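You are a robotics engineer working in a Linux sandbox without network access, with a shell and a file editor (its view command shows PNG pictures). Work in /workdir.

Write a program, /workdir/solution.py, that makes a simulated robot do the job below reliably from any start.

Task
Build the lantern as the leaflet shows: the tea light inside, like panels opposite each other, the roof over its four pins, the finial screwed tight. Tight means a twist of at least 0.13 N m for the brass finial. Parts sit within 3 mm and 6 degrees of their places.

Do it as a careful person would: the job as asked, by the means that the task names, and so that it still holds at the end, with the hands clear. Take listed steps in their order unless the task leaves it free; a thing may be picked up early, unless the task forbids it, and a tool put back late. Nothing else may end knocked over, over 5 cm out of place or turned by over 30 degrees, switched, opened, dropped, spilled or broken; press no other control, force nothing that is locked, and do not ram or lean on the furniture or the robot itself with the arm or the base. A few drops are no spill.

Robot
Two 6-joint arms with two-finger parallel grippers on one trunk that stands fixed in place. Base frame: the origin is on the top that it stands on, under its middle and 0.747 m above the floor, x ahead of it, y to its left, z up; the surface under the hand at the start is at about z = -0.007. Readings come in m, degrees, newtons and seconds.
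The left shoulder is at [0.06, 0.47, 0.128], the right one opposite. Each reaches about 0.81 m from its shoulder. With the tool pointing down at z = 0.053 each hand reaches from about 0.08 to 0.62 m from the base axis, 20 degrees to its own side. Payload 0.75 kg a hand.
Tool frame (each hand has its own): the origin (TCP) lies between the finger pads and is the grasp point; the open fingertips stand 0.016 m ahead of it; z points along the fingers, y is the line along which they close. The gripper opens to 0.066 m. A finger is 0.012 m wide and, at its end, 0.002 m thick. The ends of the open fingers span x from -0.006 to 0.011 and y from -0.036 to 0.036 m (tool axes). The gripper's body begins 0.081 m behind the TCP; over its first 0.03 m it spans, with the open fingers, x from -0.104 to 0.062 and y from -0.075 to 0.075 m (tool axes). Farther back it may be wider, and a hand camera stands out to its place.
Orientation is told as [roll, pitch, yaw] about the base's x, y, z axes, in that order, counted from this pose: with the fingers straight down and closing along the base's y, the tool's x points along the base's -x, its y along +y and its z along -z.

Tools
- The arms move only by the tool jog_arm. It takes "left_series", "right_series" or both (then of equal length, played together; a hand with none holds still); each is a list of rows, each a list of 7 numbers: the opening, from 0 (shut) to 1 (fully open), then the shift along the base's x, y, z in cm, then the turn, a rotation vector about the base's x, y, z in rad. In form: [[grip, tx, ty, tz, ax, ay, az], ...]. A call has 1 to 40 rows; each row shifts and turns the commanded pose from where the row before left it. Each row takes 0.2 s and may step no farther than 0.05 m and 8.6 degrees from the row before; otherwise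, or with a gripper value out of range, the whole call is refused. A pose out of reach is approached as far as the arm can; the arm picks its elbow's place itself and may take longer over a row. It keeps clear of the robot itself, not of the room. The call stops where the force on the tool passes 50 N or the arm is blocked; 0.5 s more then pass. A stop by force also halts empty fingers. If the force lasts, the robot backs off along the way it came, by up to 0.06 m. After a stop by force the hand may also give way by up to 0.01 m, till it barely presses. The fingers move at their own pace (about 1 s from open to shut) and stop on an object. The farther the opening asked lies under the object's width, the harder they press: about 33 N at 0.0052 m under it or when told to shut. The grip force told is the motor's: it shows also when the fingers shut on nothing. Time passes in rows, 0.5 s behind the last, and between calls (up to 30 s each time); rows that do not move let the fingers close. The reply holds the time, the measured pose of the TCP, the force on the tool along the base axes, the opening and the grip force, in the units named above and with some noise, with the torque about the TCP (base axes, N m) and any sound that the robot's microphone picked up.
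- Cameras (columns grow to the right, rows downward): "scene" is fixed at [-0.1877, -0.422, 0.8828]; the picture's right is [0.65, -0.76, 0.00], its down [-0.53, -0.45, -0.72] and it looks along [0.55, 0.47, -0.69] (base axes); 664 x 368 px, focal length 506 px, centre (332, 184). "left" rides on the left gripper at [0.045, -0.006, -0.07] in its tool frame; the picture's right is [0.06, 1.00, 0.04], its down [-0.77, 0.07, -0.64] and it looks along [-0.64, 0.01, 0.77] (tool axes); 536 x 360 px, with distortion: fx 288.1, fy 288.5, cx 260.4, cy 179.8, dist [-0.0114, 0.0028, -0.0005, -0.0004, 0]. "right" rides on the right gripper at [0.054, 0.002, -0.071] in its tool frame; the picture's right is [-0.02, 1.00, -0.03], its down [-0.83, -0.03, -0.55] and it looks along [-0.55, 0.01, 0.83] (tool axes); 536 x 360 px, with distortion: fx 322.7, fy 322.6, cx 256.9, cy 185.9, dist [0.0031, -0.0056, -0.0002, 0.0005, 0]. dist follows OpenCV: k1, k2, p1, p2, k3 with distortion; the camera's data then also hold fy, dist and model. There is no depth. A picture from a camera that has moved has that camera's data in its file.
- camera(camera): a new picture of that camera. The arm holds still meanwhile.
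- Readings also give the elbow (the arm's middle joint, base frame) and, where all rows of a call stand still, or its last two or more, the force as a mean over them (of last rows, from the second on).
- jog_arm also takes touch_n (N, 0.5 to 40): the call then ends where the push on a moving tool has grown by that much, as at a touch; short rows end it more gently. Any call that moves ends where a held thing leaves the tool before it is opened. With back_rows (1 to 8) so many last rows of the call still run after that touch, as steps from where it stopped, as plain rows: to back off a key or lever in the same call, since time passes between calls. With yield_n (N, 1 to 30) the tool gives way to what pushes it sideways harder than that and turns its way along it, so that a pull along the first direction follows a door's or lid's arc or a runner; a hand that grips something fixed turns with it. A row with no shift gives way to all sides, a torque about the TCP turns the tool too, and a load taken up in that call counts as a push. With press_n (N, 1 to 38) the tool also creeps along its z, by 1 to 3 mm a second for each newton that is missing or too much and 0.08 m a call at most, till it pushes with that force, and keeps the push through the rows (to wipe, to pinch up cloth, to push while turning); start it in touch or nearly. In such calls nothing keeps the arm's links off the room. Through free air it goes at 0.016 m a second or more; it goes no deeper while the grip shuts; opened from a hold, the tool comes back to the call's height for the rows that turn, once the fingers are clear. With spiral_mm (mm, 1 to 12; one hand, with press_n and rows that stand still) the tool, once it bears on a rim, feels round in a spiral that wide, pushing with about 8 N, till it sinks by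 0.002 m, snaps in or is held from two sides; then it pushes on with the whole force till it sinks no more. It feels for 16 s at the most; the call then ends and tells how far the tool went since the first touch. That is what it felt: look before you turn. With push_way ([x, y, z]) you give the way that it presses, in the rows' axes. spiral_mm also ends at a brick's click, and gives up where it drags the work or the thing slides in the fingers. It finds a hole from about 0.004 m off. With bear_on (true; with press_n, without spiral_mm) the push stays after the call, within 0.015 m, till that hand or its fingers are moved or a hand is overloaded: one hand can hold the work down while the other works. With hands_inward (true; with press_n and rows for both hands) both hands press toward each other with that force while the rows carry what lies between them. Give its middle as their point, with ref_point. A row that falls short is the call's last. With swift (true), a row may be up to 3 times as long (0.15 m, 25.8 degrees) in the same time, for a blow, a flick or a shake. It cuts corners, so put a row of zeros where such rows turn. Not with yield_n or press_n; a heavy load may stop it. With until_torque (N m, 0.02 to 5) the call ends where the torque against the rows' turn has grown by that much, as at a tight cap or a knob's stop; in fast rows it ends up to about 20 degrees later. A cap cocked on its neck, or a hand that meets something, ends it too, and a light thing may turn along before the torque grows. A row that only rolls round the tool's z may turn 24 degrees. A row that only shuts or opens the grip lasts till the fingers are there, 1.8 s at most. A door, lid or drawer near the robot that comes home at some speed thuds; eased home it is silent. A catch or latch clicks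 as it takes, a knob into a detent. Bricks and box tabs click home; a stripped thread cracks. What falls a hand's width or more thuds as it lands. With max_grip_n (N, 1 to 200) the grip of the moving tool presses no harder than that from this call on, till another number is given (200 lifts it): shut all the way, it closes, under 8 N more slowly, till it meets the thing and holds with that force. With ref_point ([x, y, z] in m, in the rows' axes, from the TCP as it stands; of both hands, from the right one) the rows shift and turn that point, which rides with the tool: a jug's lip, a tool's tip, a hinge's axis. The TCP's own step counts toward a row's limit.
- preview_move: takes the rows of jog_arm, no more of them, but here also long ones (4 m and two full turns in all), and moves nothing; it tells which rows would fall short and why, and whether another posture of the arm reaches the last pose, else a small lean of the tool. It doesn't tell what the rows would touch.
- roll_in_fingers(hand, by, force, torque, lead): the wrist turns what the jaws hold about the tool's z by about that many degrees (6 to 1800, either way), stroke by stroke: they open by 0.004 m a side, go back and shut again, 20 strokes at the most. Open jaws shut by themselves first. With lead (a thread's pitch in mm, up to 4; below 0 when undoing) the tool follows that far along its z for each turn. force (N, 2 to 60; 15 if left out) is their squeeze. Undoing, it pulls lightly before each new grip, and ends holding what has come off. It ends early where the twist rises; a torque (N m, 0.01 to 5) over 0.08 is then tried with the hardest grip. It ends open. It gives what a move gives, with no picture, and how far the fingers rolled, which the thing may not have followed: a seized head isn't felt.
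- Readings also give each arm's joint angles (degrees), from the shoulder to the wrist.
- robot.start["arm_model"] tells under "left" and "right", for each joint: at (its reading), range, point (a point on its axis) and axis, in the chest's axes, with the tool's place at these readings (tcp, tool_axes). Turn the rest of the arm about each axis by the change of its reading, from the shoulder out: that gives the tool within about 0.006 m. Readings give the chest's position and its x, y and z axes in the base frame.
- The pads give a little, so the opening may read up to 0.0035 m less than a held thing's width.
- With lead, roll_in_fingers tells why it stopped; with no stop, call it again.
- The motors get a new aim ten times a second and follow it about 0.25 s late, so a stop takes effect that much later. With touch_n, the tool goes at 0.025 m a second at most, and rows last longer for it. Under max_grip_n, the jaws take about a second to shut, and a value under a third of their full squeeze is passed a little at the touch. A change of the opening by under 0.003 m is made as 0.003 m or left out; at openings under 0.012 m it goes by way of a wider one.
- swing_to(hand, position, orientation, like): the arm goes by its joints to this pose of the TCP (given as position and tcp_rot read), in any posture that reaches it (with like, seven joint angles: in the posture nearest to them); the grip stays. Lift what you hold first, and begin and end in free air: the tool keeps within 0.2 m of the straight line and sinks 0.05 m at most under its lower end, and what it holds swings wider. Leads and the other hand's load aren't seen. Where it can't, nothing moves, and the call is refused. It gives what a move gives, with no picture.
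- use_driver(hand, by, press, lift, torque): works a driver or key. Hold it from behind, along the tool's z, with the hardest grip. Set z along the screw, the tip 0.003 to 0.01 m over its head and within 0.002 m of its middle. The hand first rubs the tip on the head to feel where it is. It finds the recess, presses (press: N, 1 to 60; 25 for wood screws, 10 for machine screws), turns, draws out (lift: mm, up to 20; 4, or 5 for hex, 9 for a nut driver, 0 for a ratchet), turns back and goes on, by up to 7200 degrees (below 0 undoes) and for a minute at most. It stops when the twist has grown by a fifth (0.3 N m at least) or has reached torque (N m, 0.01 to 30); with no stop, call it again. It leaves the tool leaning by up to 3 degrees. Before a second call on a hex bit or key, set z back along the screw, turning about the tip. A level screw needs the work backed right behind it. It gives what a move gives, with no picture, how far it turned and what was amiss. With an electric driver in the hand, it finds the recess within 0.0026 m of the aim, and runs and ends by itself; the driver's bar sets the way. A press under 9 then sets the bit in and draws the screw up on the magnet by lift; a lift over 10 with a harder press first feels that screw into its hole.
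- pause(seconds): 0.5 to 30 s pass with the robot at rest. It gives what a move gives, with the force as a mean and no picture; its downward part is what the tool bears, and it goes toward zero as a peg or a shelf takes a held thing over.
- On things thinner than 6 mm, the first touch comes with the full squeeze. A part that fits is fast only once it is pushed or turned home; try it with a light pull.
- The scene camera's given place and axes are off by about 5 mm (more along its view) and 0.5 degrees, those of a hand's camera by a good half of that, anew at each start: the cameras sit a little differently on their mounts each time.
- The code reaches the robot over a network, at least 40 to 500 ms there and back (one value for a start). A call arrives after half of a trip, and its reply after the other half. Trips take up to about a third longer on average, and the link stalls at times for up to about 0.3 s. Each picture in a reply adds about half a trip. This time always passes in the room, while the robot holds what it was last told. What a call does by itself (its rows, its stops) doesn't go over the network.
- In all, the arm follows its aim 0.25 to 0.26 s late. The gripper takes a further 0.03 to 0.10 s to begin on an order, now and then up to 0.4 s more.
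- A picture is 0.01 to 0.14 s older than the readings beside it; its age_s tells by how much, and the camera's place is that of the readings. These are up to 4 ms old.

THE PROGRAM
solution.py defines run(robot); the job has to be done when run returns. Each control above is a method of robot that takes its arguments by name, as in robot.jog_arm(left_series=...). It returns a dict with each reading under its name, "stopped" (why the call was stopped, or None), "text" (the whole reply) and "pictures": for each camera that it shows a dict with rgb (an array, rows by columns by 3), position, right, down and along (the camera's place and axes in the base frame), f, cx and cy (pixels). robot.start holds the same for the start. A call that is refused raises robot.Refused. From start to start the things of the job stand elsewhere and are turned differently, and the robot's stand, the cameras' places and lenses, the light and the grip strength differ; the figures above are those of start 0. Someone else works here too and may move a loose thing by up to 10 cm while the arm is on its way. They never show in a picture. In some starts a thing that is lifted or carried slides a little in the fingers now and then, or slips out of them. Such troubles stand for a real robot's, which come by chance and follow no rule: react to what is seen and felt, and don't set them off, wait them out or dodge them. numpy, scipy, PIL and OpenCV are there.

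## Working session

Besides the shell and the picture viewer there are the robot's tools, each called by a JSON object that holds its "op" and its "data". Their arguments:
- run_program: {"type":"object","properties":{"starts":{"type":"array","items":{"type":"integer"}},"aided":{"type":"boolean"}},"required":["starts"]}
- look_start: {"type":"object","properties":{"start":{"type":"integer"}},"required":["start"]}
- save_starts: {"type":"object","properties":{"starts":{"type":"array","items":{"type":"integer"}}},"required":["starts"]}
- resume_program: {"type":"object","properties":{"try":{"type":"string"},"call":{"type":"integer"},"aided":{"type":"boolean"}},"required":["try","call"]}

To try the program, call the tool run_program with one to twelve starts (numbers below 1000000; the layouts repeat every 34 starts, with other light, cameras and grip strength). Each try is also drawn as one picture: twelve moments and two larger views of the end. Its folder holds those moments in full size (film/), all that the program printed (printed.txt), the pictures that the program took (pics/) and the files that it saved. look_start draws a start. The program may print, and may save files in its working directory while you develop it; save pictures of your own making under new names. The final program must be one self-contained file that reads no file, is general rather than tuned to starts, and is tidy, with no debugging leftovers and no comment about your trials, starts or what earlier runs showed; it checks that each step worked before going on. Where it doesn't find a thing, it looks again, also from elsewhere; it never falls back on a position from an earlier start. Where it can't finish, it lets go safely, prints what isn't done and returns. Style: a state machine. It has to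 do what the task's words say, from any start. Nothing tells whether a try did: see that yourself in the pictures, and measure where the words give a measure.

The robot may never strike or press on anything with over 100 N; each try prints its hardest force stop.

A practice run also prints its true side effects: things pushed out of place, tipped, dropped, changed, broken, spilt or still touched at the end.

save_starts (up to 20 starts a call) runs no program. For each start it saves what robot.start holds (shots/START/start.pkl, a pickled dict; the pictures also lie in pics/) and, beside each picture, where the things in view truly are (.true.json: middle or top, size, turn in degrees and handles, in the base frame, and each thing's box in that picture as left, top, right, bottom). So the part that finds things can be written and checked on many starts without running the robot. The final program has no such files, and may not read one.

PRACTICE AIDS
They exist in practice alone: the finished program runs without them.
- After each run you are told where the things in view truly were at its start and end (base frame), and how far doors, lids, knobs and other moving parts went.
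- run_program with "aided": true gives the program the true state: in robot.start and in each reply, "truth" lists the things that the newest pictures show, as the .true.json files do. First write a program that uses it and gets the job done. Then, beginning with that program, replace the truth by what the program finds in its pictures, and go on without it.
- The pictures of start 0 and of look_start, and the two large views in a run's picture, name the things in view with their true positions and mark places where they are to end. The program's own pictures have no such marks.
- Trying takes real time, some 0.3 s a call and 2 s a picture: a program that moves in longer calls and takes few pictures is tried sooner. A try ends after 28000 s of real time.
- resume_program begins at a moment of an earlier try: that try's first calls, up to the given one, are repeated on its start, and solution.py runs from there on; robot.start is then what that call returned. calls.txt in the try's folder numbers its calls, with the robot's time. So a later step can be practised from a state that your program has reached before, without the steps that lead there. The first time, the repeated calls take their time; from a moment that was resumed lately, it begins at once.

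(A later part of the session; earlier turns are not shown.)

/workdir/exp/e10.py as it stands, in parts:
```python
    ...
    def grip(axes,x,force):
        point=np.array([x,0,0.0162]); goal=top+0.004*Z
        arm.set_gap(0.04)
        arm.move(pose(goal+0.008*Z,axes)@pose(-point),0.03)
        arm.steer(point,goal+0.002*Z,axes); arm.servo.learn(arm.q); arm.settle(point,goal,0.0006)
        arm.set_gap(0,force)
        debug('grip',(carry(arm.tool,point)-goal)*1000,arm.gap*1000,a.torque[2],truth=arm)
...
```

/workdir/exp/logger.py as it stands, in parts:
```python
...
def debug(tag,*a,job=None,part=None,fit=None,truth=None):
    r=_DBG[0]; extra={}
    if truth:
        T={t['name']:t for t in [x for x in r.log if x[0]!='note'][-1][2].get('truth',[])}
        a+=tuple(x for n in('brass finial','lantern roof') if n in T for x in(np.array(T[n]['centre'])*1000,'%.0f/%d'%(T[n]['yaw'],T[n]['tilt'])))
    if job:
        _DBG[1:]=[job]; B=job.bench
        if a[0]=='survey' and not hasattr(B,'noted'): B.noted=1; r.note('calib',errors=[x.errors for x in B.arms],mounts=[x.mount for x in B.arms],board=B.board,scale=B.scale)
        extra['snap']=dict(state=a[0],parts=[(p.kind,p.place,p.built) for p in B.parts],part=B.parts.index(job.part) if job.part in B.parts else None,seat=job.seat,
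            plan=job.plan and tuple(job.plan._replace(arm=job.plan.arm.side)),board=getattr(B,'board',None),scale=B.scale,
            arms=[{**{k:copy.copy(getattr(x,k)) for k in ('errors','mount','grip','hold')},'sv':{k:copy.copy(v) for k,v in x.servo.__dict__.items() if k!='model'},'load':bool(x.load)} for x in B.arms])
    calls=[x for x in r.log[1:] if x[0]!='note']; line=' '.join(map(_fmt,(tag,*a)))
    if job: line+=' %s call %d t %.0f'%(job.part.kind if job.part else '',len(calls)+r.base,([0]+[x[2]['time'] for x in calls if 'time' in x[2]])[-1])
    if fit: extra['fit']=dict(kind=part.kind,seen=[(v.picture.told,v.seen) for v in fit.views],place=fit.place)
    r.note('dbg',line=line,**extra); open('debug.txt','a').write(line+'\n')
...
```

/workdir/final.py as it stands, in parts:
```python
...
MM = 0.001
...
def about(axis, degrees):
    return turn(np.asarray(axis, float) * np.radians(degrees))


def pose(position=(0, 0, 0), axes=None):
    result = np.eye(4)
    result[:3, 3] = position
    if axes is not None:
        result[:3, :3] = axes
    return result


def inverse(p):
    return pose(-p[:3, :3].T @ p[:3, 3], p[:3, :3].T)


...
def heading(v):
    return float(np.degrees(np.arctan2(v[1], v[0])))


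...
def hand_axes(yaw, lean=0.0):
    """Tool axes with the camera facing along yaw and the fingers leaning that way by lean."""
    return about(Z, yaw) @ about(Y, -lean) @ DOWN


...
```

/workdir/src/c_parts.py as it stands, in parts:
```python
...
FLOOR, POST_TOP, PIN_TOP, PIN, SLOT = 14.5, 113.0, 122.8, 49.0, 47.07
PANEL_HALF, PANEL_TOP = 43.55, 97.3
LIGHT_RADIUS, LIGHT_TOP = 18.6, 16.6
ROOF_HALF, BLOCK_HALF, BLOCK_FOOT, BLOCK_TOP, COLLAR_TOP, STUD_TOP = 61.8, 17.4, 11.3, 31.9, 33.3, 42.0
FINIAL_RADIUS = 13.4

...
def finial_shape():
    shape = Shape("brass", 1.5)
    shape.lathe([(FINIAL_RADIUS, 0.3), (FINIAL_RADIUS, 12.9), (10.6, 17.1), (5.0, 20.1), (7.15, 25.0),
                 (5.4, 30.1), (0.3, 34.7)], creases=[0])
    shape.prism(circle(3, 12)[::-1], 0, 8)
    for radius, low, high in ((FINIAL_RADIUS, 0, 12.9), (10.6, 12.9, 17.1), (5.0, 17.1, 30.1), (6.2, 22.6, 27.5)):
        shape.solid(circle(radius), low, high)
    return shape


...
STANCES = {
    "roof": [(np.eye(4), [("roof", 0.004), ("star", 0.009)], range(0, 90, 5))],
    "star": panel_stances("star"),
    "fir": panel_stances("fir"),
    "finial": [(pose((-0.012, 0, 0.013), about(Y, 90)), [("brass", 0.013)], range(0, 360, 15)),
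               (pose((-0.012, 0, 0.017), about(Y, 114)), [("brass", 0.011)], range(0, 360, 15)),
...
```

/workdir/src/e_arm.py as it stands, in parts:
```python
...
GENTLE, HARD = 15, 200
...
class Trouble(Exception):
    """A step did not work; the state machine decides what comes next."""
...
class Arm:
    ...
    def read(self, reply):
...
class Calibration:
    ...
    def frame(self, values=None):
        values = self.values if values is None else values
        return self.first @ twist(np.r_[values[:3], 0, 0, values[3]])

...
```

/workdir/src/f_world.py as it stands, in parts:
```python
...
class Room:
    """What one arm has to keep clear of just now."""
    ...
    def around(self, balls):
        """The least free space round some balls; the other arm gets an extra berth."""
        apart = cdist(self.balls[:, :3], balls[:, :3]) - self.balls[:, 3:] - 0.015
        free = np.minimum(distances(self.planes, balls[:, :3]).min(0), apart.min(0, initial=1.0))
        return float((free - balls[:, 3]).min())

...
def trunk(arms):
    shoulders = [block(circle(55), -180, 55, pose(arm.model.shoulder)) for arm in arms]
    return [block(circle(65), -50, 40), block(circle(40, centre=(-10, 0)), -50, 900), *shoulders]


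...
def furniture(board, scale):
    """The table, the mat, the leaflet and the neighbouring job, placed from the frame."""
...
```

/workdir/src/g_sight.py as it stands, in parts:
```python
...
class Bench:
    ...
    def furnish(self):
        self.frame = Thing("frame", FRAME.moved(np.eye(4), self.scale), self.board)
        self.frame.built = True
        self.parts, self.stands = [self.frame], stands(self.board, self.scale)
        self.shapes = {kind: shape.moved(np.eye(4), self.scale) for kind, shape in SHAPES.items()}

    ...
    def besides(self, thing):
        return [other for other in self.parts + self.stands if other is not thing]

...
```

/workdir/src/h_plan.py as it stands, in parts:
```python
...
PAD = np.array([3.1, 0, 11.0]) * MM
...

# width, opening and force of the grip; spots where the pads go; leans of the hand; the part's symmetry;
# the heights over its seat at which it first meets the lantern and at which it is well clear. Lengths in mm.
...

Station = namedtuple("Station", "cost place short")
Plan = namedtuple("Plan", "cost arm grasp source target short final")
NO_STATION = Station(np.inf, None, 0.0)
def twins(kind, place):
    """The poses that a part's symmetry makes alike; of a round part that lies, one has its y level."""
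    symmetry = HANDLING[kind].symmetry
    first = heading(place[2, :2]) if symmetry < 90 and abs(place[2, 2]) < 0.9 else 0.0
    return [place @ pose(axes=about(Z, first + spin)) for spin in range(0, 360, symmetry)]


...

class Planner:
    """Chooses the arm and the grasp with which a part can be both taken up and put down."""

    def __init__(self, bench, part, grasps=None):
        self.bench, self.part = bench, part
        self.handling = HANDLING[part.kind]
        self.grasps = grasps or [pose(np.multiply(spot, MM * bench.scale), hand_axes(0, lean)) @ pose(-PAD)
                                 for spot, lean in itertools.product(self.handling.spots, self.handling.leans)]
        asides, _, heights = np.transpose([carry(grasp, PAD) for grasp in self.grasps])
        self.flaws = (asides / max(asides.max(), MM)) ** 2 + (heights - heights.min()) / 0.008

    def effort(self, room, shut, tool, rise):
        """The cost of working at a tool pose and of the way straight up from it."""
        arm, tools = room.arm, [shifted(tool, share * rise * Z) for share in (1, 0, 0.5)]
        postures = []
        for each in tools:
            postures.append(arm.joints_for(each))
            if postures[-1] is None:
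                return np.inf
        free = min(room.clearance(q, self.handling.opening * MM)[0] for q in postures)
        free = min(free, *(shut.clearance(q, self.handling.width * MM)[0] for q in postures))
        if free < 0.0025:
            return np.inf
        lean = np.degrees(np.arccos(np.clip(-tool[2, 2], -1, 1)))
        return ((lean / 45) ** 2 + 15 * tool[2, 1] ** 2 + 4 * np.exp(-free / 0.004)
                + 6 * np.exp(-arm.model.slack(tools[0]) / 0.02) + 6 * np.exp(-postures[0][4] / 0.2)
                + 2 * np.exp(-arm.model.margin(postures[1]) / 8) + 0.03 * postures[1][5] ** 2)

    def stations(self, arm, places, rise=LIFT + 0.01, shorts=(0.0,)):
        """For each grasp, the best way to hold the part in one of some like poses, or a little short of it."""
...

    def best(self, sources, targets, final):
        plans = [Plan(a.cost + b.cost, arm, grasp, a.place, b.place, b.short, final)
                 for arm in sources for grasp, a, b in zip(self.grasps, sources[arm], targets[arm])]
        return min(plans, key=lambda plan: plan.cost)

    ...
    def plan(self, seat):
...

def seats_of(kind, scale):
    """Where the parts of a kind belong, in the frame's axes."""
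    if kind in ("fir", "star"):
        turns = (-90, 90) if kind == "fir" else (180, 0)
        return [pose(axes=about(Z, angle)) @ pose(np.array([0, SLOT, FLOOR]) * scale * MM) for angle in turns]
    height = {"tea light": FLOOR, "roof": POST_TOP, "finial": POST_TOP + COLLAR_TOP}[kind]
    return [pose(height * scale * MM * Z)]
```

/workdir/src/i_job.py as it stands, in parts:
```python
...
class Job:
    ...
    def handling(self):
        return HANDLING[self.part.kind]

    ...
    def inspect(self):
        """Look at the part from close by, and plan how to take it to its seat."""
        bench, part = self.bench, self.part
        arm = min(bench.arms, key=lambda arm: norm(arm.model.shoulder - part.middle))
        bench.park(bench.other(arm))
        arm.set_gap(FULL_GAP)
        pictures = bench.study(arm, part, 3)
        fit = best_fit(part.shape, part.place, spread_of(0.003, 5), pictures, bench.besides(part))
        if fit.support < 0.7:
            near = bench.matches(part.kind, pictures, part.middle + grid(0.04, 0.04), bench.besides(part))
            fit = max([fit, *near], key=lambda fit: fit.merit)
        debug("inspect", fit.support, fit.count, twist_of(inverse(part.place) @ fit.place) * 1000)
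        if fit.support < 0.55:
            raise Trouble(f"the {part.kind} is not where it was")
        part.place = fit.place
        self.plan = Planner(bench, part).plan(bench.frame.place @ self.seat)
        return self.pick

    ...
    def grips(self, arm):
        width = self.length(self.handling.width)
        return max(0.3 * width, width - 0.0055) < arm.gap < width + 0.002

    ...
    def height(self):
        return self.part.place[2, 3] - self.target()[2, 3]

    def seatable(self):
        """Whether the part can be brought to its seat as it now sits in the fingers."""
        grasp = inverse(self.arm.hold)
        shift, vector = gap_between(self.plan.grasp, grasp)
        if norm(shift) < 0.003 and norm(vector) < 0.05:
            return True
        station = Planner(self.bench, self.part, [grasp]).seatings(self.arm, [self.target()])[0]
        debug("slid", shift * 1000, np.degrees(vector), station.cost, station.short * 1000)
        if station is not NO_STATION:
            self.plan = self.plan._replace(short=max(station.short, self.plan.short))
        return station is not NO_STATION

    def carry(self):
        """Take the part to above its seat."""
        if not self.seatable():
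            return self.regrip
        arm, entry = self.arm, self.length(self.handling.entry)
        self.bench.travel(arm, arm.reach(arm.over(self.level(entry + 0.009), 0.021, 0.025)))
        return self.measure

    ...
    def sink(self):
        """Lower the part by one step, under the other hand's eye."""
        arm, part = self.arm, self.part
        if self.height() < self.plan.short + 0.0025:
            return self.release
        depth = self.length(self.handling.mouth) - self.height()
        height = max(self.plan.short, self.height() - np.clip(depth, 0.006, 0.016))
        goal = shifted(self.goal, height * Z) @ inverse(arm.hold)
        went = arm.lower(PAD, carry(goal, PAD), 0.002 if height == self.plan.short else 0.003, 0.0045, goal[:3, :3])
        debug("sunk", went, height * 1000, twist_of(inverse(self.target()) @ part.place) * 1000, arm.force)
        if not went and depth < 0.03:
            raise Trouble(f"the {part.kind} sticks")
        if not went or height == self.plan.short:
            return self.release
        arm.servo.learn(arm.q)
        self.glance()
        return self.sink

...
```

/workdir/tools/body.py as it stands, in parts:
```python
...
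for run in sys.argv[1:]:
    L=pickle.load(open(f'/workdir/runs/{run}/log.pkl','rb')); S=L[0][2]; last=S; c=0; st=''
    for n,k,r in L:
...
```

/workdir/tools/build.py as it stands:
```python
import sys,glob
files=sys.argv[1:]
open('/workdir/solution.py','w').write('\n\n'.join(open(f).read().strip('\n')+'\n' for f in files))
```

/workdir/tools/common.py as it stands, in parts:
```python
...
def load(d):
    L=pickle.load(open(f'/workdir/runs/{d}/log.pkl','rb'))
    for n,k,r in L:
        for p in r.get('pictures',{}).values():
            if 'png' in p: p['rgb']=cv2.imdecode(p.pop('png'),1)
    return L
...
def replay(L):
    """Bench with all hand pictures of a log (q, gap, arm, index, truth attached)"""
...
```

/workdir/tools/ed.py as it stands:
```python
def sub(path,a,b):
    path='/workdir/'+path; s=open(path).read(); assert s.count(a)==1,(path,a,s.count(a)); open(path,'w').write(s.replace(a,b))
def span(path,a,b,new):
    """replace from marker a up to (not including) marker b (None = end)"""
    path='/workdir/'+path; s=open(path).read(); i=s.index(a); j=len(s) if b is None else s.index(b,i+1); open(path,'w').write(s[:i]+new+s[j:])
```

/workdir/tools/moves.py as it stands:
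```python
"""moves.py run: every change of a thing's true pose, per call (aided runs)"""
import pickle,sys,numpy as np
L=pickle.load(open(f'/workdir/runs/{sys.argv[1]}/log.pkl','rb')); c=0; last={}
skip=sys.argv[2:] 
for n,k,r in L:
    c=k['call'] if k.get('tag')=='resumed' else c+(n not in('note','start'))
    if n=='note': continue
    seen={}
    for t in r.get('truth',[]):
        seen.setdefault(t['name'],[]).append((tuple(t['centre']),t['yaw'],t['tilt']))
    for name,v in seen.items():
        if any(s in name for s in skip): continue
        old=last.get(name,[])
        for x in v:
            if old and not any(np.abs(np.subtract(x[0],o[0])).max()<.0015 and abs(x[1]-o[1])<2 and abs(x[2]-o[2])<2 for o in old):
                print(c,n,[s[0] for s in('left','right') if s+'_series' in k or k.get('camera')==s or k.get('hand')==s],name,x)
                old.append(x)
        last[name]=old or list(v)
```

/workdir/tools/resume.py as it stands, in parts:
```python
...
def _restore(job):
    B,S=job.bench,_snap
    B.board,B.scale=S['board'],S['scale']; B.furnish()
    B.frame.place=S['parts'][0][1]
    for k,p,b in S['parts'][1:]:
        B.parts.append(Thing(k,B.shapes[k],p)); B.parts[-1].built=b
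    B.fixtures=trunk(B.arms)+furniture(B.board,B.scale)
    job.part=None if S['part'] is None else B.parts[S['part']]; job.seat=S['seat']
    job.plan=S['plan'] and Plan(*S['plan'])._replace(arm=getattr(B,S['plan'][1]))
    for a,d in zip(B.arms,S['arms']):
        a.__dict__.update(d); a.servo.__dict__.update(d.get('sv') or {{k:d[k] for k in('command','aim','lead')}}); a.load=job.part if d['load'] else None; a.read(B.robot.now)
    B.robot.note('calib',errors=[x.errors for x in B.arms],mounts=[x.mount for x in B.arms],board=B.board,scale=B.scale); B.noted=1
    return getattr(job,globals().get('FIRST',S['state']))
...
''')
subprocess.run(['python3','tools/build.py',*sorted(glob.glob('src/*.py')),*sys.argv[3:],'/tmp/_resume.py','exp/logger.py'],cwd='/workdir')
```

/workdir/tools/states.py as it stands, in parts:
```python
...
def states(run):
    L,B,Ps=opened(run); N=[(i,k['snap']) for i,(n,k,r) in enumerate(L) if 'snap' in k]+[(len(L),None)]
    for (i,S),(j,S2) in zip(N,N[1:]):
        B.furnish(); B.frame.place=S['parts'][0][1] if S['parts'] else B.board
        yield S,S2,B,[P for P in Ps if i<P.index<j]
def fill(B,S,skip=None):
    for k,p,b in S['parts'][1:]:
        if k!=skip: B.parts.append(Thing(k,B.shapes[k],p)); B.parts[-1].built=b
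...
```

```bash
cd /workdir; python3 tools/brief.py 039; python3 tools/judge.py 039; python3 tools/moves.py 039_start326 | grep -i finial | head; grep "^state" runs/039_start326/debug.txt | head -24 | cut -c1-60; ls runs/039_start326/film | head -20; cat tools/pics.py
```

```text
309(L3) c681 t1389 pecks  grips 11 -4..2 | S0
317(L11) c687 t1431 pecks fir1 sta1  grips 9 -2..2 | put_down:tea light@113 !sink@150:tea light sticks S0
318(L12) c654 t1445 pecks  grips 9 -2..2 | put_down:tea light@110 S0
320(L14) c640 t1297 pecks  grips 8 -3..4 | S0
321(L15) c812 t1683 pecks  grips 23 -3..5 | slid:fir@213(1,4,4d) S8
322(L16) c762 t1603 pecks roo1  grips 18 -1..3 | slid:fir@204(-4,4,-8d) regrip:fir@211 S8
323(L17) c657 t1473 pecks fin1  grips 10 -2..2 | S0
324(L18) c762 t1565 pecks sta1  grips 17 -1..3 | regrip:star@267 S8
325(L19) c635 t1351 pecks roo1  grips 9 -3..2 | S0
326(L20) c793 t2097 pecks  grips 0 0..0 | put_down:finial@417 put_down:finial@437 !inspect@442:no grasp takes finial to its place !inspect@484:no grasp takes finial to its place !inspect@526:no grasp takes finial to its place !inspect@568:no grasp takes finial to its place !inspect@612:no grasp takes finial to its place !inspect@656:no grasp takes finial to its place !inspect@700:no grasp takes finial to its place
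039_start309 frame moved 4 tilt 0 | lig 1/-0/0 fir 1/-1/0 fir 0/-1/0 sta 0/-1/0 sta 1/-1/0 roo 0/1/0 fin 0/0/0
039_start317 frame moved 1 tilt 0 | lig 1/1/0 fir 1/-0/0 fir 1/-0/0 sta 0/-0/0 sta 1/-0/0 roo 0/0/0 fin 0/-0/0
039_start318 frame moved 1 tilt 0 | lig 1/-0/0 fir 0/-1/0 fir 1/-1/0 sta 0/-1/0 sta 1/-1/0 roo 0/0/0 fin 0/-0/0
039_start320 frame moved 0 tilt 0 | lig 1/1/0 fir 0/0/0 fir 1/0/0 sta 1/0/0 sta 1/0/0 roo 0/1/0 fin 0/1/0
039_start321 frame moved 1 tilt 0 | lig 1/1/0 fir 1/0/0 fir 1/0/0 sta 1/0/0 sta 1/0/0 roo 0/1/0 fin 0/0/0
039_start322 frame moved 1 tilt 0 | lig 0/-0/0 fir 0/-0/0 fir 0/-0/0 sta 1/-0/0 sta 0/-0/0 roo 0/0/0 fin 0/-0/0
039_start323 frame moved 1 tilt 0 | lig 0/1/0 fir 0/0/0 fir 1/0/0 sta 1/0/0 sta 0/0/0 roo 0/1/0 fin 0/1/0
039_start324 frame moved 7 tilt 0 | lig 0/-0/0 fir 0/-1/0 fir 1/-1/0 sta 1/-1/0 sta 0/-1/0 roo 0/-0/0 fin 0/0/0
039_start325 frame moved 0 tilt 0 | lig 0/-0/0 fir 1/-1/0 fir 0/-1/0 sta 1/-1/0 sta 0/-1/0 roo 0/0/0 fin 0/1/0
039_start326 frame moved 1 tilt 0 | lig 0/0/0 fir 0/-1/0 fir 1/-1/0 sta 0/-1/0 sta 1/-1/0 roo 0/0/0
107 jog_arm ['r'] brass finial ((0.289, 0.049, 0.022), 22.0, 90)
417 jog_arm ['l'] brass finial ((0.29, 0.05, 0.057), 23.0, 90)
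418 jog_arm ['l'] brass finial ((0.277, 0.065, 0.058), 0.0, 90)
419 jog_arm ['l'] brass finial ((0.278, 0.065, 0.033), 0.0, 90)
420 jog_arm ['l'] brass finial ((0.276, 0.065, 0.023), 1.0, 90)
421 jog_arm ['l'] brass finial ((0.272, 0.065, 0.022), -179.0, 90)
422 jog_arm ['l'] brass finial ((0.27, 0.065, 0.022), -180.0, 90)
437 jog_arm ['l'] brass finial ((0.269, 0.066, 0.056), -178.0, 90)
438 jog_arm ['l'] brass finial ((0.276, 0.066, 0.059), -177.0, 90)
439 jog_arm ['l'] brass finial ((0.277, 0.065, 0.032), -176.0, 91)
state calibrate  call 0 t 0
state survey  call 60 t 121
state choose  call 93 t 190
state inspect tea light call 93 t 190
state pick tea light call 100 t 223
state lift tea light call 106 t 239
state carry tea light call 108 t 244
state measure tea light call 109 t 250
state line_up tea light call 116 t 267
state enter tea light call 118 t 270
state sink tea light call 122 t 275
state release tea light call 122 t 275
state check tea light call 124 t 280
state choose tea light call 131 t 303
state inspect fir call 131 t 303
state pick fir call 139 t 332
state lift fir call 145 t 354
state carry fir call 147 t 358
state measure fir call 148 t 362
state line_up fir call 155 t 385
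state enter fir call 157 t 388
state sink fir call 162 t 394
state sink fir call 164 t 396
state sink fir call 166 t 399
00_0s.png
01_49s.png
02_111s.png
03_189s.png
04_324s.png
05_514s.png
06_712s.png
07_923s.png
08_1156s.png
09_1434s.png
10_1778s.png
11_2133s.png
"""pics.py run first last [scale]: the program's pictures between two call numbers, with fits drawn"""
exec(open('/workdir/tools/common.py').read())
L=load(sys.argv[1]); B,Ps=replay(L); num={}; c=0
for i,x in enumerate(L):
    c=x[1]['call'] if x[1].get('tag')=='resumed' else c+(x[0] not in('note','start')); num[i]=c
fits={}
for n,k,r in L:
    if n=='note' and 'fit' in k:
        for told,seen in k['fit']['seen']: fits.setdefault(told.tobytes(),[]).append((SHAPES[k['fit']['kind']].moved(np.eye(4),B.scale),seen,(255,255,0)))
Q=[P for P in Ps if int(sys.argv[2])<=num[P.index]<=int(sys.argv[3])]; k=float(sys.argv[4]) if len(sys.argv)>4 else 1
mont([draw(P,fits.get(P.told.tobytes(),[]),k) for P in Q],min(len(Q),int(1700/536/k)),'/workdir/view/a.png',1,[f'{num[P.index]} {P.arm.side}' for P in Q])
```

View /workdir/runs/039_start326/film.png

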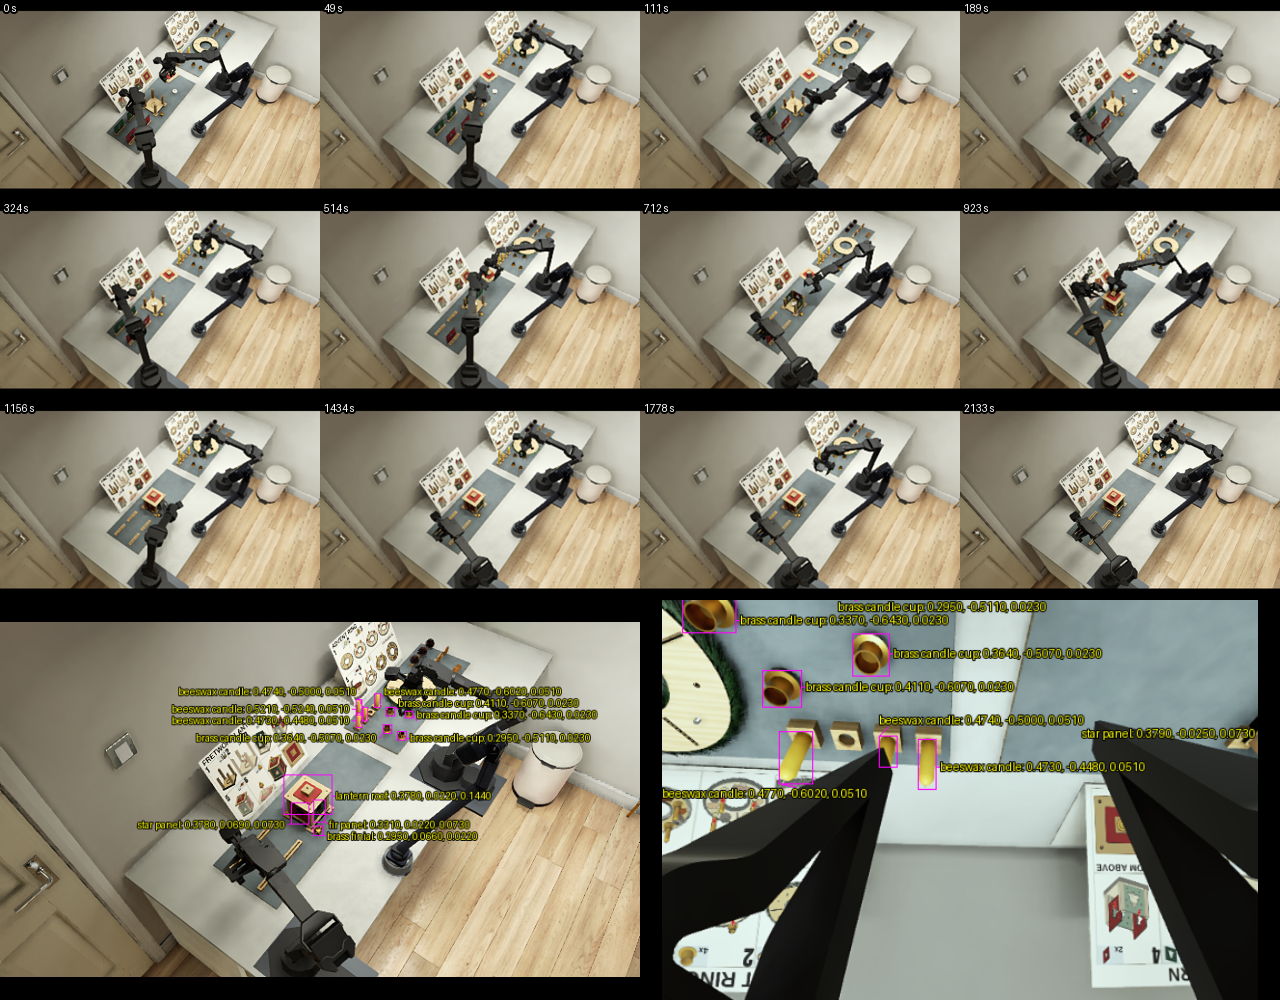

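```bash
cd /workdir && cat tools/plantest.py; python3 tools/moves.py 039_start326 | grep -i finial | tail -n +11 | head -5; sed -n '/state pick tea light call 12/,/state choose/p' runs/039_start317/debug.txt | cut -c1-130 | head -70; grep -n -B22 -A22 "TROUBLE" runs/039_start317/debug.txt | grep -v "anchor" | cut -c1-140
```

```text
exec(open('/workdir/tools/common.py').read())
def debug(*a,**k): pass
class R: pass
for s in map(int,sys.argv[1:]):
    T={}
    for f in sum([glob.glob(f'shots/{s+k}/pics/*.true.json') for k in (0,34,68)],[]):
        d=json.load(open(f))
        for t in (d if isinstance(d,list) else d.get('things',d)): T[t['name'],tuple(np.round(t['centre'][:2],2)) if 'panel' in t['name'] else 0]=t
    if ('lantern frame',0) not in T: continue
    F=T['lantern frame',0]; r=R(); r.start=pickle.load(open(f'shots/{s}/start.pkl','rb')); B=Bench(r); t0=time.time()
    B.board=pose((*F['centre'][:2],F['foot_top_z'][0]),about(Z,wrap(F['yaw'],90))); B.scale=F['size'][0]/.116
    B.frame=Thing('frame',FRAME.moved(np.eye(4),B.scale),B.board); B.parts=[B.frame]; B.fixtures=trunk(B.arms)+furniture(B.board,B.scale)
    for t in T.values():
        for k in SHAPES:
            if k in t['name']:
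                p=pose((*t['centre'][:2],t['foot_top_z'][0]),about(Z,t['yaw']))
                if k=='finial': p=p@pose(axes=about(Z,s*77))@STANCES[k][0][0]
                B.parts.append(Thing(k,SHAPES[k].moved(np.eye(4),B.scale),p))
    line=str(s)
    for k in SHAPES:
        for part,seat in zip([p for p in B.parts if p.kind==k],seats_of(k,B.scale)):
            try:
                p=Planner(B,part).plan(B.board@seat); tool=p.target@p.grasp
                line+=' |%s %s%.0f l%.0f%s%s'%(k[:3],p.arm.side[0].upper(),p.cost,np.degrees(np.arccos(min(1,-tool[2,2]))),' s%.0f'%(p.short*1000) if p.short and k!='finial' else '','' if p.final else ' RELAY')
            except Trouble as e: line+=f' |{k[:3]} NONE'
            part.place=B.board@seat
    print(line,'%.0fs'%(time.time()-t0),flush=True)
440 jog_arm ['l'] brass finial ((0.278, 0.065, 0.022), -176.0, 91)
441 jog_arm ['l'] brass finial ((0.274, 0.065, 0.022), -179.0, 90)
442 jog_arm ['l'] brass finial ((0.295, 0.066, 0.022), 1.0, 90)
state pick tea light call 125 t 244
last look 0.84 109 [0.1 0.3 0.1 0.2 1.9 -0.2]
at grasp [-0.3 0.9 -1.1]
state lift tea light call 135 t 266
gripped 33.30 [-0.7 1.6 -3.1]
state carry tea light call 137 t 270
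state measure tea light call 138 t 275
anchor 0.78 [900, 939, 964] [0.4 -0.1 0.1 -0.3 0.4 0.7]
hold 0.84 177 [1.3 0.5 2.8 6.5 26.8 0.7]
slid [-1.8 -0.4 -2.7] [-0.4 -1.5 -0.0] 4.35 0.00
state line_up tea light call 145 t 296
squared [0.3 -0.5 14.6 1.5 4.9 -0.2]
anchor 0.75 [753] [-0.1 -0.1 0.1 0.0 0.0 -1.1]
hold 0.92 74 [2.0 0.1 1.0 -0.0 -33.2 0.2]
state enter tea light call 147 t 300
above [0.1 -0.4 8.2 1.4 3.4 -1.2]
anchor 0.75 [671] [0.0 -0.0 0.1 -0.0 0.1 0.8]
hold 0.89 72 [1.0 0.1 0.1 -0.0 -25.8 0.2]
pecked 1.88 [-0.6 -0.6 2.6 0.3 3.7 -1.4] [1.1 -2.0 6.0]
state sink tea light call 150 t 303
sunk False 0.00 [0.7 0.2 2.2 3.3 -3.2 -1.3] [-0.4 0.7 15.1]
TROUBLE sink the tea light sticks
state regroup tea light call 154 t 308
state carry tea light call 157 t 312
slid [-1.8 -0.4 -2.7] [-0.4 -1.5 -0.0] 4.35 0.00
state measure tea light call 158 t 313
anchor 0.78 [1022, 976, 836] [0.7 -0.8 0.0 -0.1 0.3 0.4]
hold 0.94 193 [0.3 -0.1 -0.1 -2.3 -4.7 0.4]
slid [-2.1 -0.4 -2.6] [-0.2 -1.3 -0.1] 5.24 0.00
state line_up tea light call 165 t 331
squared [0.0 1.2 15.7 2.6 -4.9 -4.9]
anchor 0.79 [653] [0.0 0.1 0.0 -0.1 0.2 -0.5]
hold 0.91 77 [1.4 0.1 1.0 0.1 -23.2 0.1]
state enter tea light call 167 t 334
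above [0.7 0.1 8.5 -3.2 3.1 -6.6]
anchor 0.81 [611] [0.0 0.0 0.0 -0.1 0.3 0.8]
hold 0.84 74 [-0.2 0.0 0.2 0.0 -19.6 0.1]
pecked 1.95 [0.7 0.2 2.4 3.7 -5.9 -7.3] [2.9 -3.9 9.5]
state sink tea light call 173 t 341
state release tea light call 173 t 341
state check tea light call 175 t 345
anchor 0.76 [964, 839, 1194] [-1.5 -0.2 0.1 -0.0 -0.0 4.9]
check 0.77 337 [-0.1 0.4 0.4 3.4 3.1 0.0]
state choose tea light call 182 t 373
20-inspect 0.93 324 [1.6 -0.5 0.2 -2.4 1.1 -24.1]
21-state pick tea light call 125 t 244
22-last look 0.84 109 [0.1 0.3 0.1 0.2 1.9 -0.2]
23-at grasp [-0.3 0.9 -1.1]
24-state lift tea light call 135 t 266
25-gripped 33.30 [-0.7 1.6 -3.1]
26-state carry tea light call 137 t 270
27-state measure tea light call 138 t 275
29-hold 0.84 177 [1.3 0.5 2.8 6.5 26.8 0.7]
30-slid [-1.8 -0.4 -2.7] [-0.4 -1.5 -0.0] 4.35 0.00
31-state line_up tea light call 145 t 296
32-squared [0.3 -0.5 14.6 1.5 4.9 -0.2]
34-hold 0.92 74 [2.0 0.1 1.0 -0.0 -33.2 0.2]
35-state enter tea light call 147 t 300
36-above [0.1 -0.4 8.2 1.4 3.4 -1.2]
38-hold 0.89 72 [1.0 0.1 0.1 -0.0 -25.8 0.2]
39-pecked 1.88 [-0.6 -0.6 2.6 0.3 3.7 -1.4] [1.1 -2.0 6.0]
40-state sink tea light call 150 t 303
41-sunk False 0.00 [0.7 0.2 2.2 3.3 -3.2 -1.3] [-0.4 0.7 15.1]
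42:TROUBLE sink the tea light sticks
43-state regroup tea light call 154 t 308
44-state carry tea light call 157 t 312
45-slid [-1.8 -0.4 -2.7] [-0.4 -1.5 -0.0] 4.35 0.00
46-state measure tea light call 158 t 313
48-hold 0.94 193 [0.3 -0.1 -0.1 -2.3 -4.7 0.4]
49-slid [-2.1 -0.4 -2.6] [-0.2 -1.3 -0.1] 5.24 0.00
50-state line_up tea light call 165 t 331
51-squared [0.0 1.2 15.7 2.6 -4.9 -4.9]
53-hold 0.91 77 [1.4 0.1 1.0 0.1 -23.2 0.1]
54-state enter tea light call 167 t 334
55-above [0.7 0.1 8.5 -3.2 3.1 -6.6]
57-hold 0.84 74 [-0.2 0.0 0.2 0.0 -19.6 0.1]
58-pecked 1.95 [0.7 0.2 2.4 3.7 -5.9 -7.3] [2.9 -3.9 9.5]
59-state sink tea light call 173 t 341
60-state release tea light call 173 t 341
61-state check tea light call 175 t 345
63-check 0.77 337 [-0.1 0.4 0.4 3.4 3.1 0.0]
64-state choose tea light call 182 t 373
```

{"op": "look_start", "data": {"start": 42}}

```text
start 42: the simulator could not run this start; take another
```

```bash
cd /workdir && python3 - <<'E'
exec(open('tools/ed.py').read())
H='src/h_plan.py'; J='src/i_job.py'
span(H,"# width, opening and force","Station = namedtuple",'''# A grip: the part's width in it, the opening before it, the spots where the pads go (all in mm), the hand's axes.
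Grip = namedtuple("Grip", "width opening spots axes")
# A part's grips, of which the first can seat it; their force; the part's symmetry in degrees;
# the heights in mm over its seat at which it first meets the lantern and at which it is well clear.
Handling = namedtuple("Handling", "grips force symmetry mouth entry")


def leaning(leans):
    return [hand_axes(0, lean) for lean in leans]


LIGHT_GRIP = Grip(2 * LIGHT_RADIUS, 50, [(0, 0, LIGHT_TOP - 4.5)], leaning((-20, -8, -4, 0, 4, 8, 20)))
PANEL_GRIP = Grip(3.8, 24, [(x, 0, PANEL_TOP - depth) for x in (-30, -14, 14, 30) for depth in (12, 18, 24)],
                  leaning(range(-80, 81, 10)))
ROOF_GRIP = Grip(2 * BLOCK_HALF, 52, [(0, 0, BLOCK_FOOT + 11)], leaning(range(-50, 51, 10)))
FINIAL_GRIP = Grip(2 * FINIAL_RADIUS, 40, [(x, 0, 8.0) for x in (0, -3, 3)], leaning(range(-120, 121, 10)))
END_GRIP = Grip(FINIAL_TOP, 46, [(0, 0, FINIAL_TOP / 2)], [about(X, 90), about(X, -90)])
HANDLING = {
    "tea light": Handling([LIGHT_GRIP], GENTLE, 15, 4.8, 14),
    "fir": Handling([PANEL_GRIP], HARD, 180, POST_TOP - FLOOR, PIN_TOP - FLOOR + 4),
    "star": Handling([PANEL_GRIP], HARD, 180, POST_TOP - FLOOR, PIN_TOP - FLOOR + 4),
    "roof": Handling([ROOF_GRIP], HARD, 90, 8, 15),
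    "finial": Handling([FINIAL_GRIP, END_GRIP], HARD, 15, STUD_TOP - COLLAR_TOP, 15),
}

''')
sub('src/c_parts.py',"FINIAL_RADIUS = 13.4","FINIAL_RADIUS, FINIAL_TOP = 13.4, 34.7")
sub('src/c_parts.py',"(0.3, 34.7)]","(0.3, FINIAL_TOP)]")
sub(H,'"cost arm grasp source target short final"','"cost arm grip grasp source target short final"')
span(H,"class Planner:","    def effort(",'''class Planner:
    """Rates the arms and the grasps of one grip for taking a part up and putting it down."""

    def __init__(self, bench, part, grip, grasps=None):
        self.bench, self.part, self.grip = bench, part, grip
        self.grasps = grasps or [pose(np.multiply(spot, MM * bench.scale), axes) @ pose(-PAD)
                                 for spot, axes in itertools.product(grip.spots, grip.axes)]
        asides, _, heights = np.transpose([carry(grasp, PAD) for grasp in self.grasps])
        self.flaws = (asides / max(asides.max(), MM)) ** 2 + (heights - heights.min()) / 0.008

''')
sub(H,"self.handling.opening * MM","self.grip.opening * MM")
sub(H,"self.handling.width * MM","self.grip.width * MM")
span(H,"    def best(self, sources","def seats_of(",'''    def restings(self, place):
        return {arm: self.stations(arm, twins(self.part.kind, place)) for arm in self.bench.arms}

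    def seatings(self, arm, places):
        kind = self.part.kind
        shorts = {"tea light": [0.0], "roof": [0.0], "finial": [0.005]}.get(kind, np.arange(0, 0.06, 0.006))
        return self.stations(arm, places, HANDLING[kind].entry * MM * self.bench.scale + 0.01, shorts)

    def best(self, sources, targets, final):
        plans = [Plan(a.cost + b.cost, arm, self.grip, grasp, a.place, b.place, b.short, final)
                 for arm in sources for grasp, a, b in zip(self.grasps, sources[arm], targets[arm])]
        return min(plans, key=lambda plan: plan.cost)


def stopovers(bench, part):
    """Free places on the mat where a part can be put down and taken anew; the finial needs room to roll."""
    if part.kind == "tea light":
        rests, berth = [np.eye(4)], 0.025
    elif part.kind == "finial":
        rests, berth = [pose(axes=about(Z, spin)) @ STANCES["finial"][0][0] for spin in (110, -110, 150, -150)], 0.045
    else:
        return []
    room = Room(bench.left, None, bench.besides(part))
    spots = [(-0.1, 0.05), (-0.1, -0.03), (-0.09, -0.12), (0, -0.2), (0, -0.28), (0.01, 0.17), (0.01, 0.24)]
    places = [bench.board @ pose((x, y, 0)) for x, y in spots]
    return [place @ rest for place in places for rest in rests
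            if room.around(np.array([[*carry(place, 0.01 * Z), 0]])) > berth]


def plan_for(bench, part, seat):
    """The easiest way to a part's seat: straight there, or by a stopover where that is awkward."""
    planners = [Planner(bench, part, grip) for grip in HANDLING[part.kind].grips]
    seater = planners[0]
    sources = [planner.restings(part.place) for planner in planners]
    seats = {arm: seater.seatings(arm, twins(part.kind, seat)) for arm in bench.arms}
    best = seater.best(sources[0], seats, True)
    for place in stopovers(bench, part) if best.cost > 9 else ():
        stops = [planner.restings(place) for planner in planners]
        onward = seater.best(stops[0], seats, True).cost
        for rank, planner in enumerate(planners):
            first = planner.best(sources[rank], stops[rank], False)
            cost = 0.5 * first.cost + onward + 1 + 3 * rank
            if cost < best.cost:
                best = first._replace(cost=cost)
    if not np.isfinite(best.cost):
        raise Trouble(f"no grasp takes the {part.kind} to its place")
    return best


''')
s=open(J).read()
s=s.replace("self.handling.opening","self.plan.grip.opening").replace("self.handling.width","self.plan.grip.width")
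s=s.replace("Planner(bench, part).plan(bench.frame.place @ self.seat)","plan_for(bench, part, bench.frame.place @ self.seat)\n        debug(\"plan\", self.plan.cost, self.arm.side, self.plan.grip.width, self.plan.final)")
s=s.replace("Planner(self.bench, self.part, [grasp])","Planner(self.bench, self.part, self.plan.grip, [grasp])")
open(J,'w').write(s)
sub('exp/logger.py',"_replace(arm=job.plan.arm.side)","_replace(arm=job.plan.arm.side,grip=tuple(job.plan.grip))")
sub('tools/resume.py',"_replace(arm=getattr(B,S['plan'][1]))","_replace(arm=getattr(B,S['plan'][1]),grip=Grip(*S['plan'][2]))")
sub('tools/resume.py',"    job.plan=S['plan'] and Plan(","    if S['plan'] and len(S['plan'])==7: S['plan']=(*S['plan'][:2],HANDLING[job.part.kind].grips[0],*S['plan'][2:])\n    job.plan=S['plan'] and Plan(")
E
cat > tools/finplan.py <<'E'
__name__='x'
exec(open('/workdir/tools/states.py').read())
def tell(B,p):
    t=p.source@p.grasp; v=inverse(B.board)@p.target
    return '%s%.1f w%.0f l%.0f'%(p.arm.side[0].upper(),p.cost,p.grip.width,np.degrees(np.arccos(-t[2,2])))+('' if p.final else ' ->(%.0f,%.0f,%.0f)'%(*v[:2,3]*100,heading(v[:3,2])))
for run in sys.argv[1:]:
    L=pickle.load(open(f'/workdir/runs/{run}/log.pkl','rb'))
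    for p in L[0][2]['pictures'].values(): p['rgb']=cv2.imdecode(p.pop('png'),1)
    B,_=replay([x for x in L if x[0]!='camera']); o=[]; n=0
    for S in [k['snap'] for _,k,_ in L if 'snap' in k]:
        if S['state'] in('pick','regroup') and S['part'] and S['parts'][S['part']][0]=='finial' and (S['state']=='pick' and n==0 or '326' in run and n<3):
            n+=1; B.furnish(); fill(B,S); B.fixtures=trunk(B.arms)+furniture(B.board,B.scale); part=B.parts[S['part']]; t=time.time()
            try:
                for _ in range(3):
                    p=plan_for(B,part,B.board@S['seat']); o.append(tell(B,p)); part.place=p.target
                    if p.final: break
            except Trouble: o.append('NONE')
            o.append('%.0fs |'%(time.time()-t))
    print(run[9:],'L%d'%(int(run[9:])%34),*o,flush=True)
E
R=($(cd runs; ls -d 03[89]_* 035_*)); (OMP_NUM_THREADS=1 timeout 570 python3 tools/finplan.py ${R[@]:0:16} > /tmp/o1 2>&1 &); OMP_NUM_THREADS=1 timeout 570 python3 tools/finplan.py ${R[@]:16} > /tmp/o2 2>&1; sleep 8; cat /tmp/o1 /tmp/o2
```

```text
130 L28 L4.5 w27 l30 7s |
132 L30 R6.1 w27 l21 6s |
134 L32 R5.9 w27 l19 ->(0,-29,110) R3.9 w27 l40 47s |
135 L33 R4.9 w27 l28 6s |
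139 L3 R4.0 w27 l47 6s |
142 L6 R4.2 w27 l40 6s |
147 L11 L4.7 w27 l30 7s |
149 L13 L5.5 w27 l50 7s |
155 L19 R4.0 w27 l40 6s |
161 L25 R5.0 w27 l31 5s |
165 L29 R5.9 w27 l10 ->(1,-21,150) R4.0 w27 l40 47s |
204 L0 L7.3 w27 l17 6s |
205 L1 L8.2 w27 l37 5s |
206 L2 R5.0 w27 l19 7s |
208 L4 R4.9 w27 l20 6s |
209 L5 L4.1 w27 l49 7s |
211 L7 R7.5 w27 l30 7s |
213 L9 R4.2 w27 l50 6s |
214 L10 L4.0 w27 l49 8s |
217 L13 L5.5 w27 l50 7s |
226 L22 R5.5 w27 l53 5s |
235 L31 R8.5 w27 l15 6s |
309 L3 R4.1 w27 l40 6s |
317 L11 L4.7 w27 l28 7s |
318 L12 R4.7 w27 l30 6s |
320 L14 L4.4 w27 l29 7s |
321 L15 R4.7 w27 l29 6s |
322 L16 R4.1 w27 l42 6s |
323 L17 R4.5 w27 l49 7s |
324 L18 R4.2 w27 l40 6s |
325 L19 R4.2 w27 l30 6s |
326 L20 L7.9 w27 l33 ->(1,25,-110) L4.1 w27 l40 43s | L7.4 w27 l25 ->(1,25,-110) L4.1 w27 l40 43s | L9.4 w35 l30 ->(1,25,-110) L4.1 w27 l40 42s |
```

```bash
cd /workdir && python3 - <<'E'
exec(open('tools/ed.py').read())
H='src/h_plan.py'; J='src/i_job.py'
span(H,"def plan_for(","def seats_of(",'''def plan_for(bench, part, seat):
    """The easiest way to a part's seat: straight there, or by a stopover where that is awkward."""
    planners = [Planner(bench, part, grip) for grip in HANDLING[part.kind].grips]
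    seater = planners[0]
    seats = {arm: seater.seatings(arm, twins(part.kind, seat)) for arm in bench.arms}
    best = seater.best(seater.restings(part.place), seats, True)
    if best.cost < 9:
        return best
    for planner in planners:
        sources = planner.restings(part.place)
        for place in stopovers(bench, part):
            first = planner.best(sources, planner.restings(place), False)
            if 0.5 * first.cost + 1 < best.cost:
                cost = 0.5 * first.cost + 1 + seater.best(seater.restings(place), seats, True).cost
                best = min(best, first._replace(cost=cost), key=lambda plan: plan.cost)
        if np.isfinite(best.cost):
            return best
    raise Trouble(f"no grasp takes the {part.kind} to its place")


''')
sub(H,'''    def restings(self, place):
        return {arm: self.stations(arm, twins(self.part.kind, place)) for arm in self.bench.arms}
''','''    def restings(self, place):
        """Each arm's stations for the part where it rests on the table."""
        key = place.tobytes()
        if key not in self.rated:
            self.rated[key] = {arm: self.stations(arm, twins(self.part.kind, place)) for arm in self.bench.arms}
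        return self.rated[key]
''')
sub(H,"        self.bench, self.part, self.grip = bench, part, grip\n","        self.bench, self.part, self.grip, self.rated = bench, part, grip, {}\n")
sub(J,"        if not went and depth < 0.03:\n","        if not went and depth < 0.03 and self.height() > 0.003:\n")
E
grep "^state" runs/039_start326/debug.txt | grep finial | head -12; python3 tools/resume.py 039_start326 442
```

```text
state inspect finial call 402 t 954
state pick finial call 409 t 974
state lift finial call 415 t 1020
state put_down finial call 417 t 1024
state inspect finial call 422 t 1037
state pick finial call 429 t 1050
state lift finial call 435 t 1094
state put_down finial call 437 t 1098
state inspect finial call 442 t 1108
state regroup finial call 449 t 1125
state survey finial call 451 t 1158
state choose finial call 484 t 1228
inspect
```

{"op": "resume_program", "data": {"try": "039_start326", "call": 442, "aided": true}}

```text
start 326: the program ran to its end; ended at 1851 s after 372 calls; force stops 0; side effects: none; picture: runs/041_start326/film.png
truly, at the start (base frame, m): battery tea light middle [0.329, -0.177, 0.027], turned -30.0 degrees; fir panel middle [0.445, 0.328, 0.057], turned 91.0 degrees; fir panel middle [0.447, 0.196, 0.057], turned 91.0 degrees; star panel middle [0.336, 0.33, 0.057], turned 91.0 degrees; star panel middle [0.32, 0.193, 0.057], turned 91.0 degrees; lantern roof middle [0.47, -0.297, 0.03], turned -10.0 degrees; brass finial middle [0.287, 0.049, 0.022], turned -67.0 degrees; lantern frame middle [0.377, 0.022, 0.071], turned -89.0 degrees; lantern board middle [0.377, 0.022, 0.01], turned -89.0 degrees; lantern leaflet middle [0.64, 0.009, 0.133], turned -89.0 degrees; beeswax candle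 middle [0.473, -0.448, 0.051], turned -99.0 degrees
truly, at the end (base frame, m): fir panel middle [0.331, 0.021, 0.073], turned 91.0 degrees; star panel middle [0.378, 0.069, 0.073], turned 1.0 degrees; star panel middle [0.379, -0.025, 0.073], turned 1.0 degrees; lantern roof middle [0.378, 0.022, 0.144], turned 91.0 degrees; brass finial middle [0.378, 0.022, 0.174], turned 5.0 degrees; brass candle cup middle [0.295, -0.511, 0.023], turned -87.0 degrees; brass candle cup middle [0.364, -0.507, 0.023], turned -87.0 degrees; beeswax candle middle [0.473, -0.448, 0.051], turned -99.0 degrees; beeswax candle middle [0.474, -0.5, 0.051], turned -99.0 degrees; brass candle cup middle [0.337, -0.643, 0.023], turned -63.0 degrees; brass candle cup middle [0.411, -0.607, 0.023], turned -132.0 degrees; beeswax candle middle [0.521, -0.524, 0.051], turned -81.0 degrees; beeswax candle middle [0.477, -0.602, 0.051], turned -68.0 degrees
The lantern is built.
```

```bash
cd /workdir && head -30 runs/041_start326/debug.txt | cut -c1-120; python3 tools/moves.py 041_start326 | grep finial | head -14; python3 tools/judge.py 041; grep "^twist" runs/041_start326/debug.txt | cut -c1-11 | tr '\n' ' '; python3 tools/build.py src/*.py exp/logger.py
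```

```text
state _restore  call 442 t 0
state inspect finial call 442 t 0
inspect 0.88 397 [5.6 17.1 -0.1 -1.5 -14.3 -214.7]
plan 6.42 left 34.70 False
state pick finial call 449 t 1126
last look 0.83 103 [-0.1 0.1 -0.1 -5.1 -0.4 0.5]
at grasp [-0.4 -0.1 0.7]
state lift finial call 455 t 1171
gripped 34.80 [-0.6 0.3 -0.2]
state put_down finial call 457 t 1175
state inspect finial call 462 t 1188
inspect 0.77 409 [-6.5 1.3 1.7 11.8 13.6 -0.9]
plan 4.10 left 26.80 True
state pick finial call 469 t 1203
last look 0.96 104 [-0.0 -0.0 -0.0 -1.5 -3.4 -0.0]
at grasp [-0.1 -0.3 0.1]
state lift finial call 476 t 1225
gripped 25.20 [0.3 0.2 -0.4]
state carry finial call 478 t 1229
state measure finial call 479 t 1237
anchor 0.89 [436, 395, 369] [-0.7 -0.4 0.1 -0.4 0.0 1.9]
hold 0.95 169 [-1.1 -0.1 -0.1 2.3 14.3 -0.7]
state line_up finial call 486 t 1259
squared [-0.9 -0.2 17.3 -4.6 0.6 4.0]
anchor 0.87 [296] [-0.0 -0.1 0.0 -0.1 -0.0 -0.7]
hold 0.95 64 [-0.1 0.1 -0.2 0.0 11.7 -0.0]
state enter finial call 488 t 1263
above [-0.2 -0.2 12.1 1.1 -1.4 4.1]
state pull finial call 492 t 1269
anchor 0.87 [276] [0.3 0.2 0.0 -0.1 0.3 -0.8]
457 jog_arm ['l'] brass finial ((0.295, 0.064, 0.055), 1.0, 90)
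458 jog_arm ['l'] brass finial ((0.381, 0.259, 0.061), -19.0, 91)
459 jog_arm ['l'] brass finial ((0.382, 0.256, 0.031), -19.0, 91)
460 jog_arm ['l'] brass finial ((0.382, 0.255, 0.022), -19.0, 91)
461 jog_arm ['l'] brass finial ((0.387, 0.254, 0.022), -19.0, 90)
478 jog_arm ['l'] brass finial ((0.387, 0.253, 0.056), -19.0, 90)
479 jog_arm ['l'] brass finial ((0.375, 0.022, 0.218), 52.0, 1)
487 jog_arm ['l'] brass finial ((0.378, 0.022, 0.191), 52.0, 1)
489 jog_arm ['l'] brass finial ((0.38, 0.022, 0.185), 52.0, 1)
490 jog_arm ['l'] brass finial ((0.379, 0.022, 0.187), 52.0, 1)
492 jog_arm ['l'] brass finial ((0.378, 0.022, 0.179), 52.0, 0)
494 jog_arm ['l'] brass finial ((0.378, 0.022, 0.182), 52.0, 0)
520 jog_arm ['l'] brass finial ((0.379, 0.021, 0.179), -11.0, 0)
521 jog_arm ['l'] brass finial ((0.378, 0.023, 0.179), -59.0, 0)
041_start326 frame moved 3 tilt 0 | lig 1/0/0 fir 0/-1/0 fir 0/-1/0 sta 1/-1/0 sta 0/-1/0 roo 0/0/0 fin 0/0/0
twist 0.17  twist 0.16  twist 0.19  twist 0.34  
```

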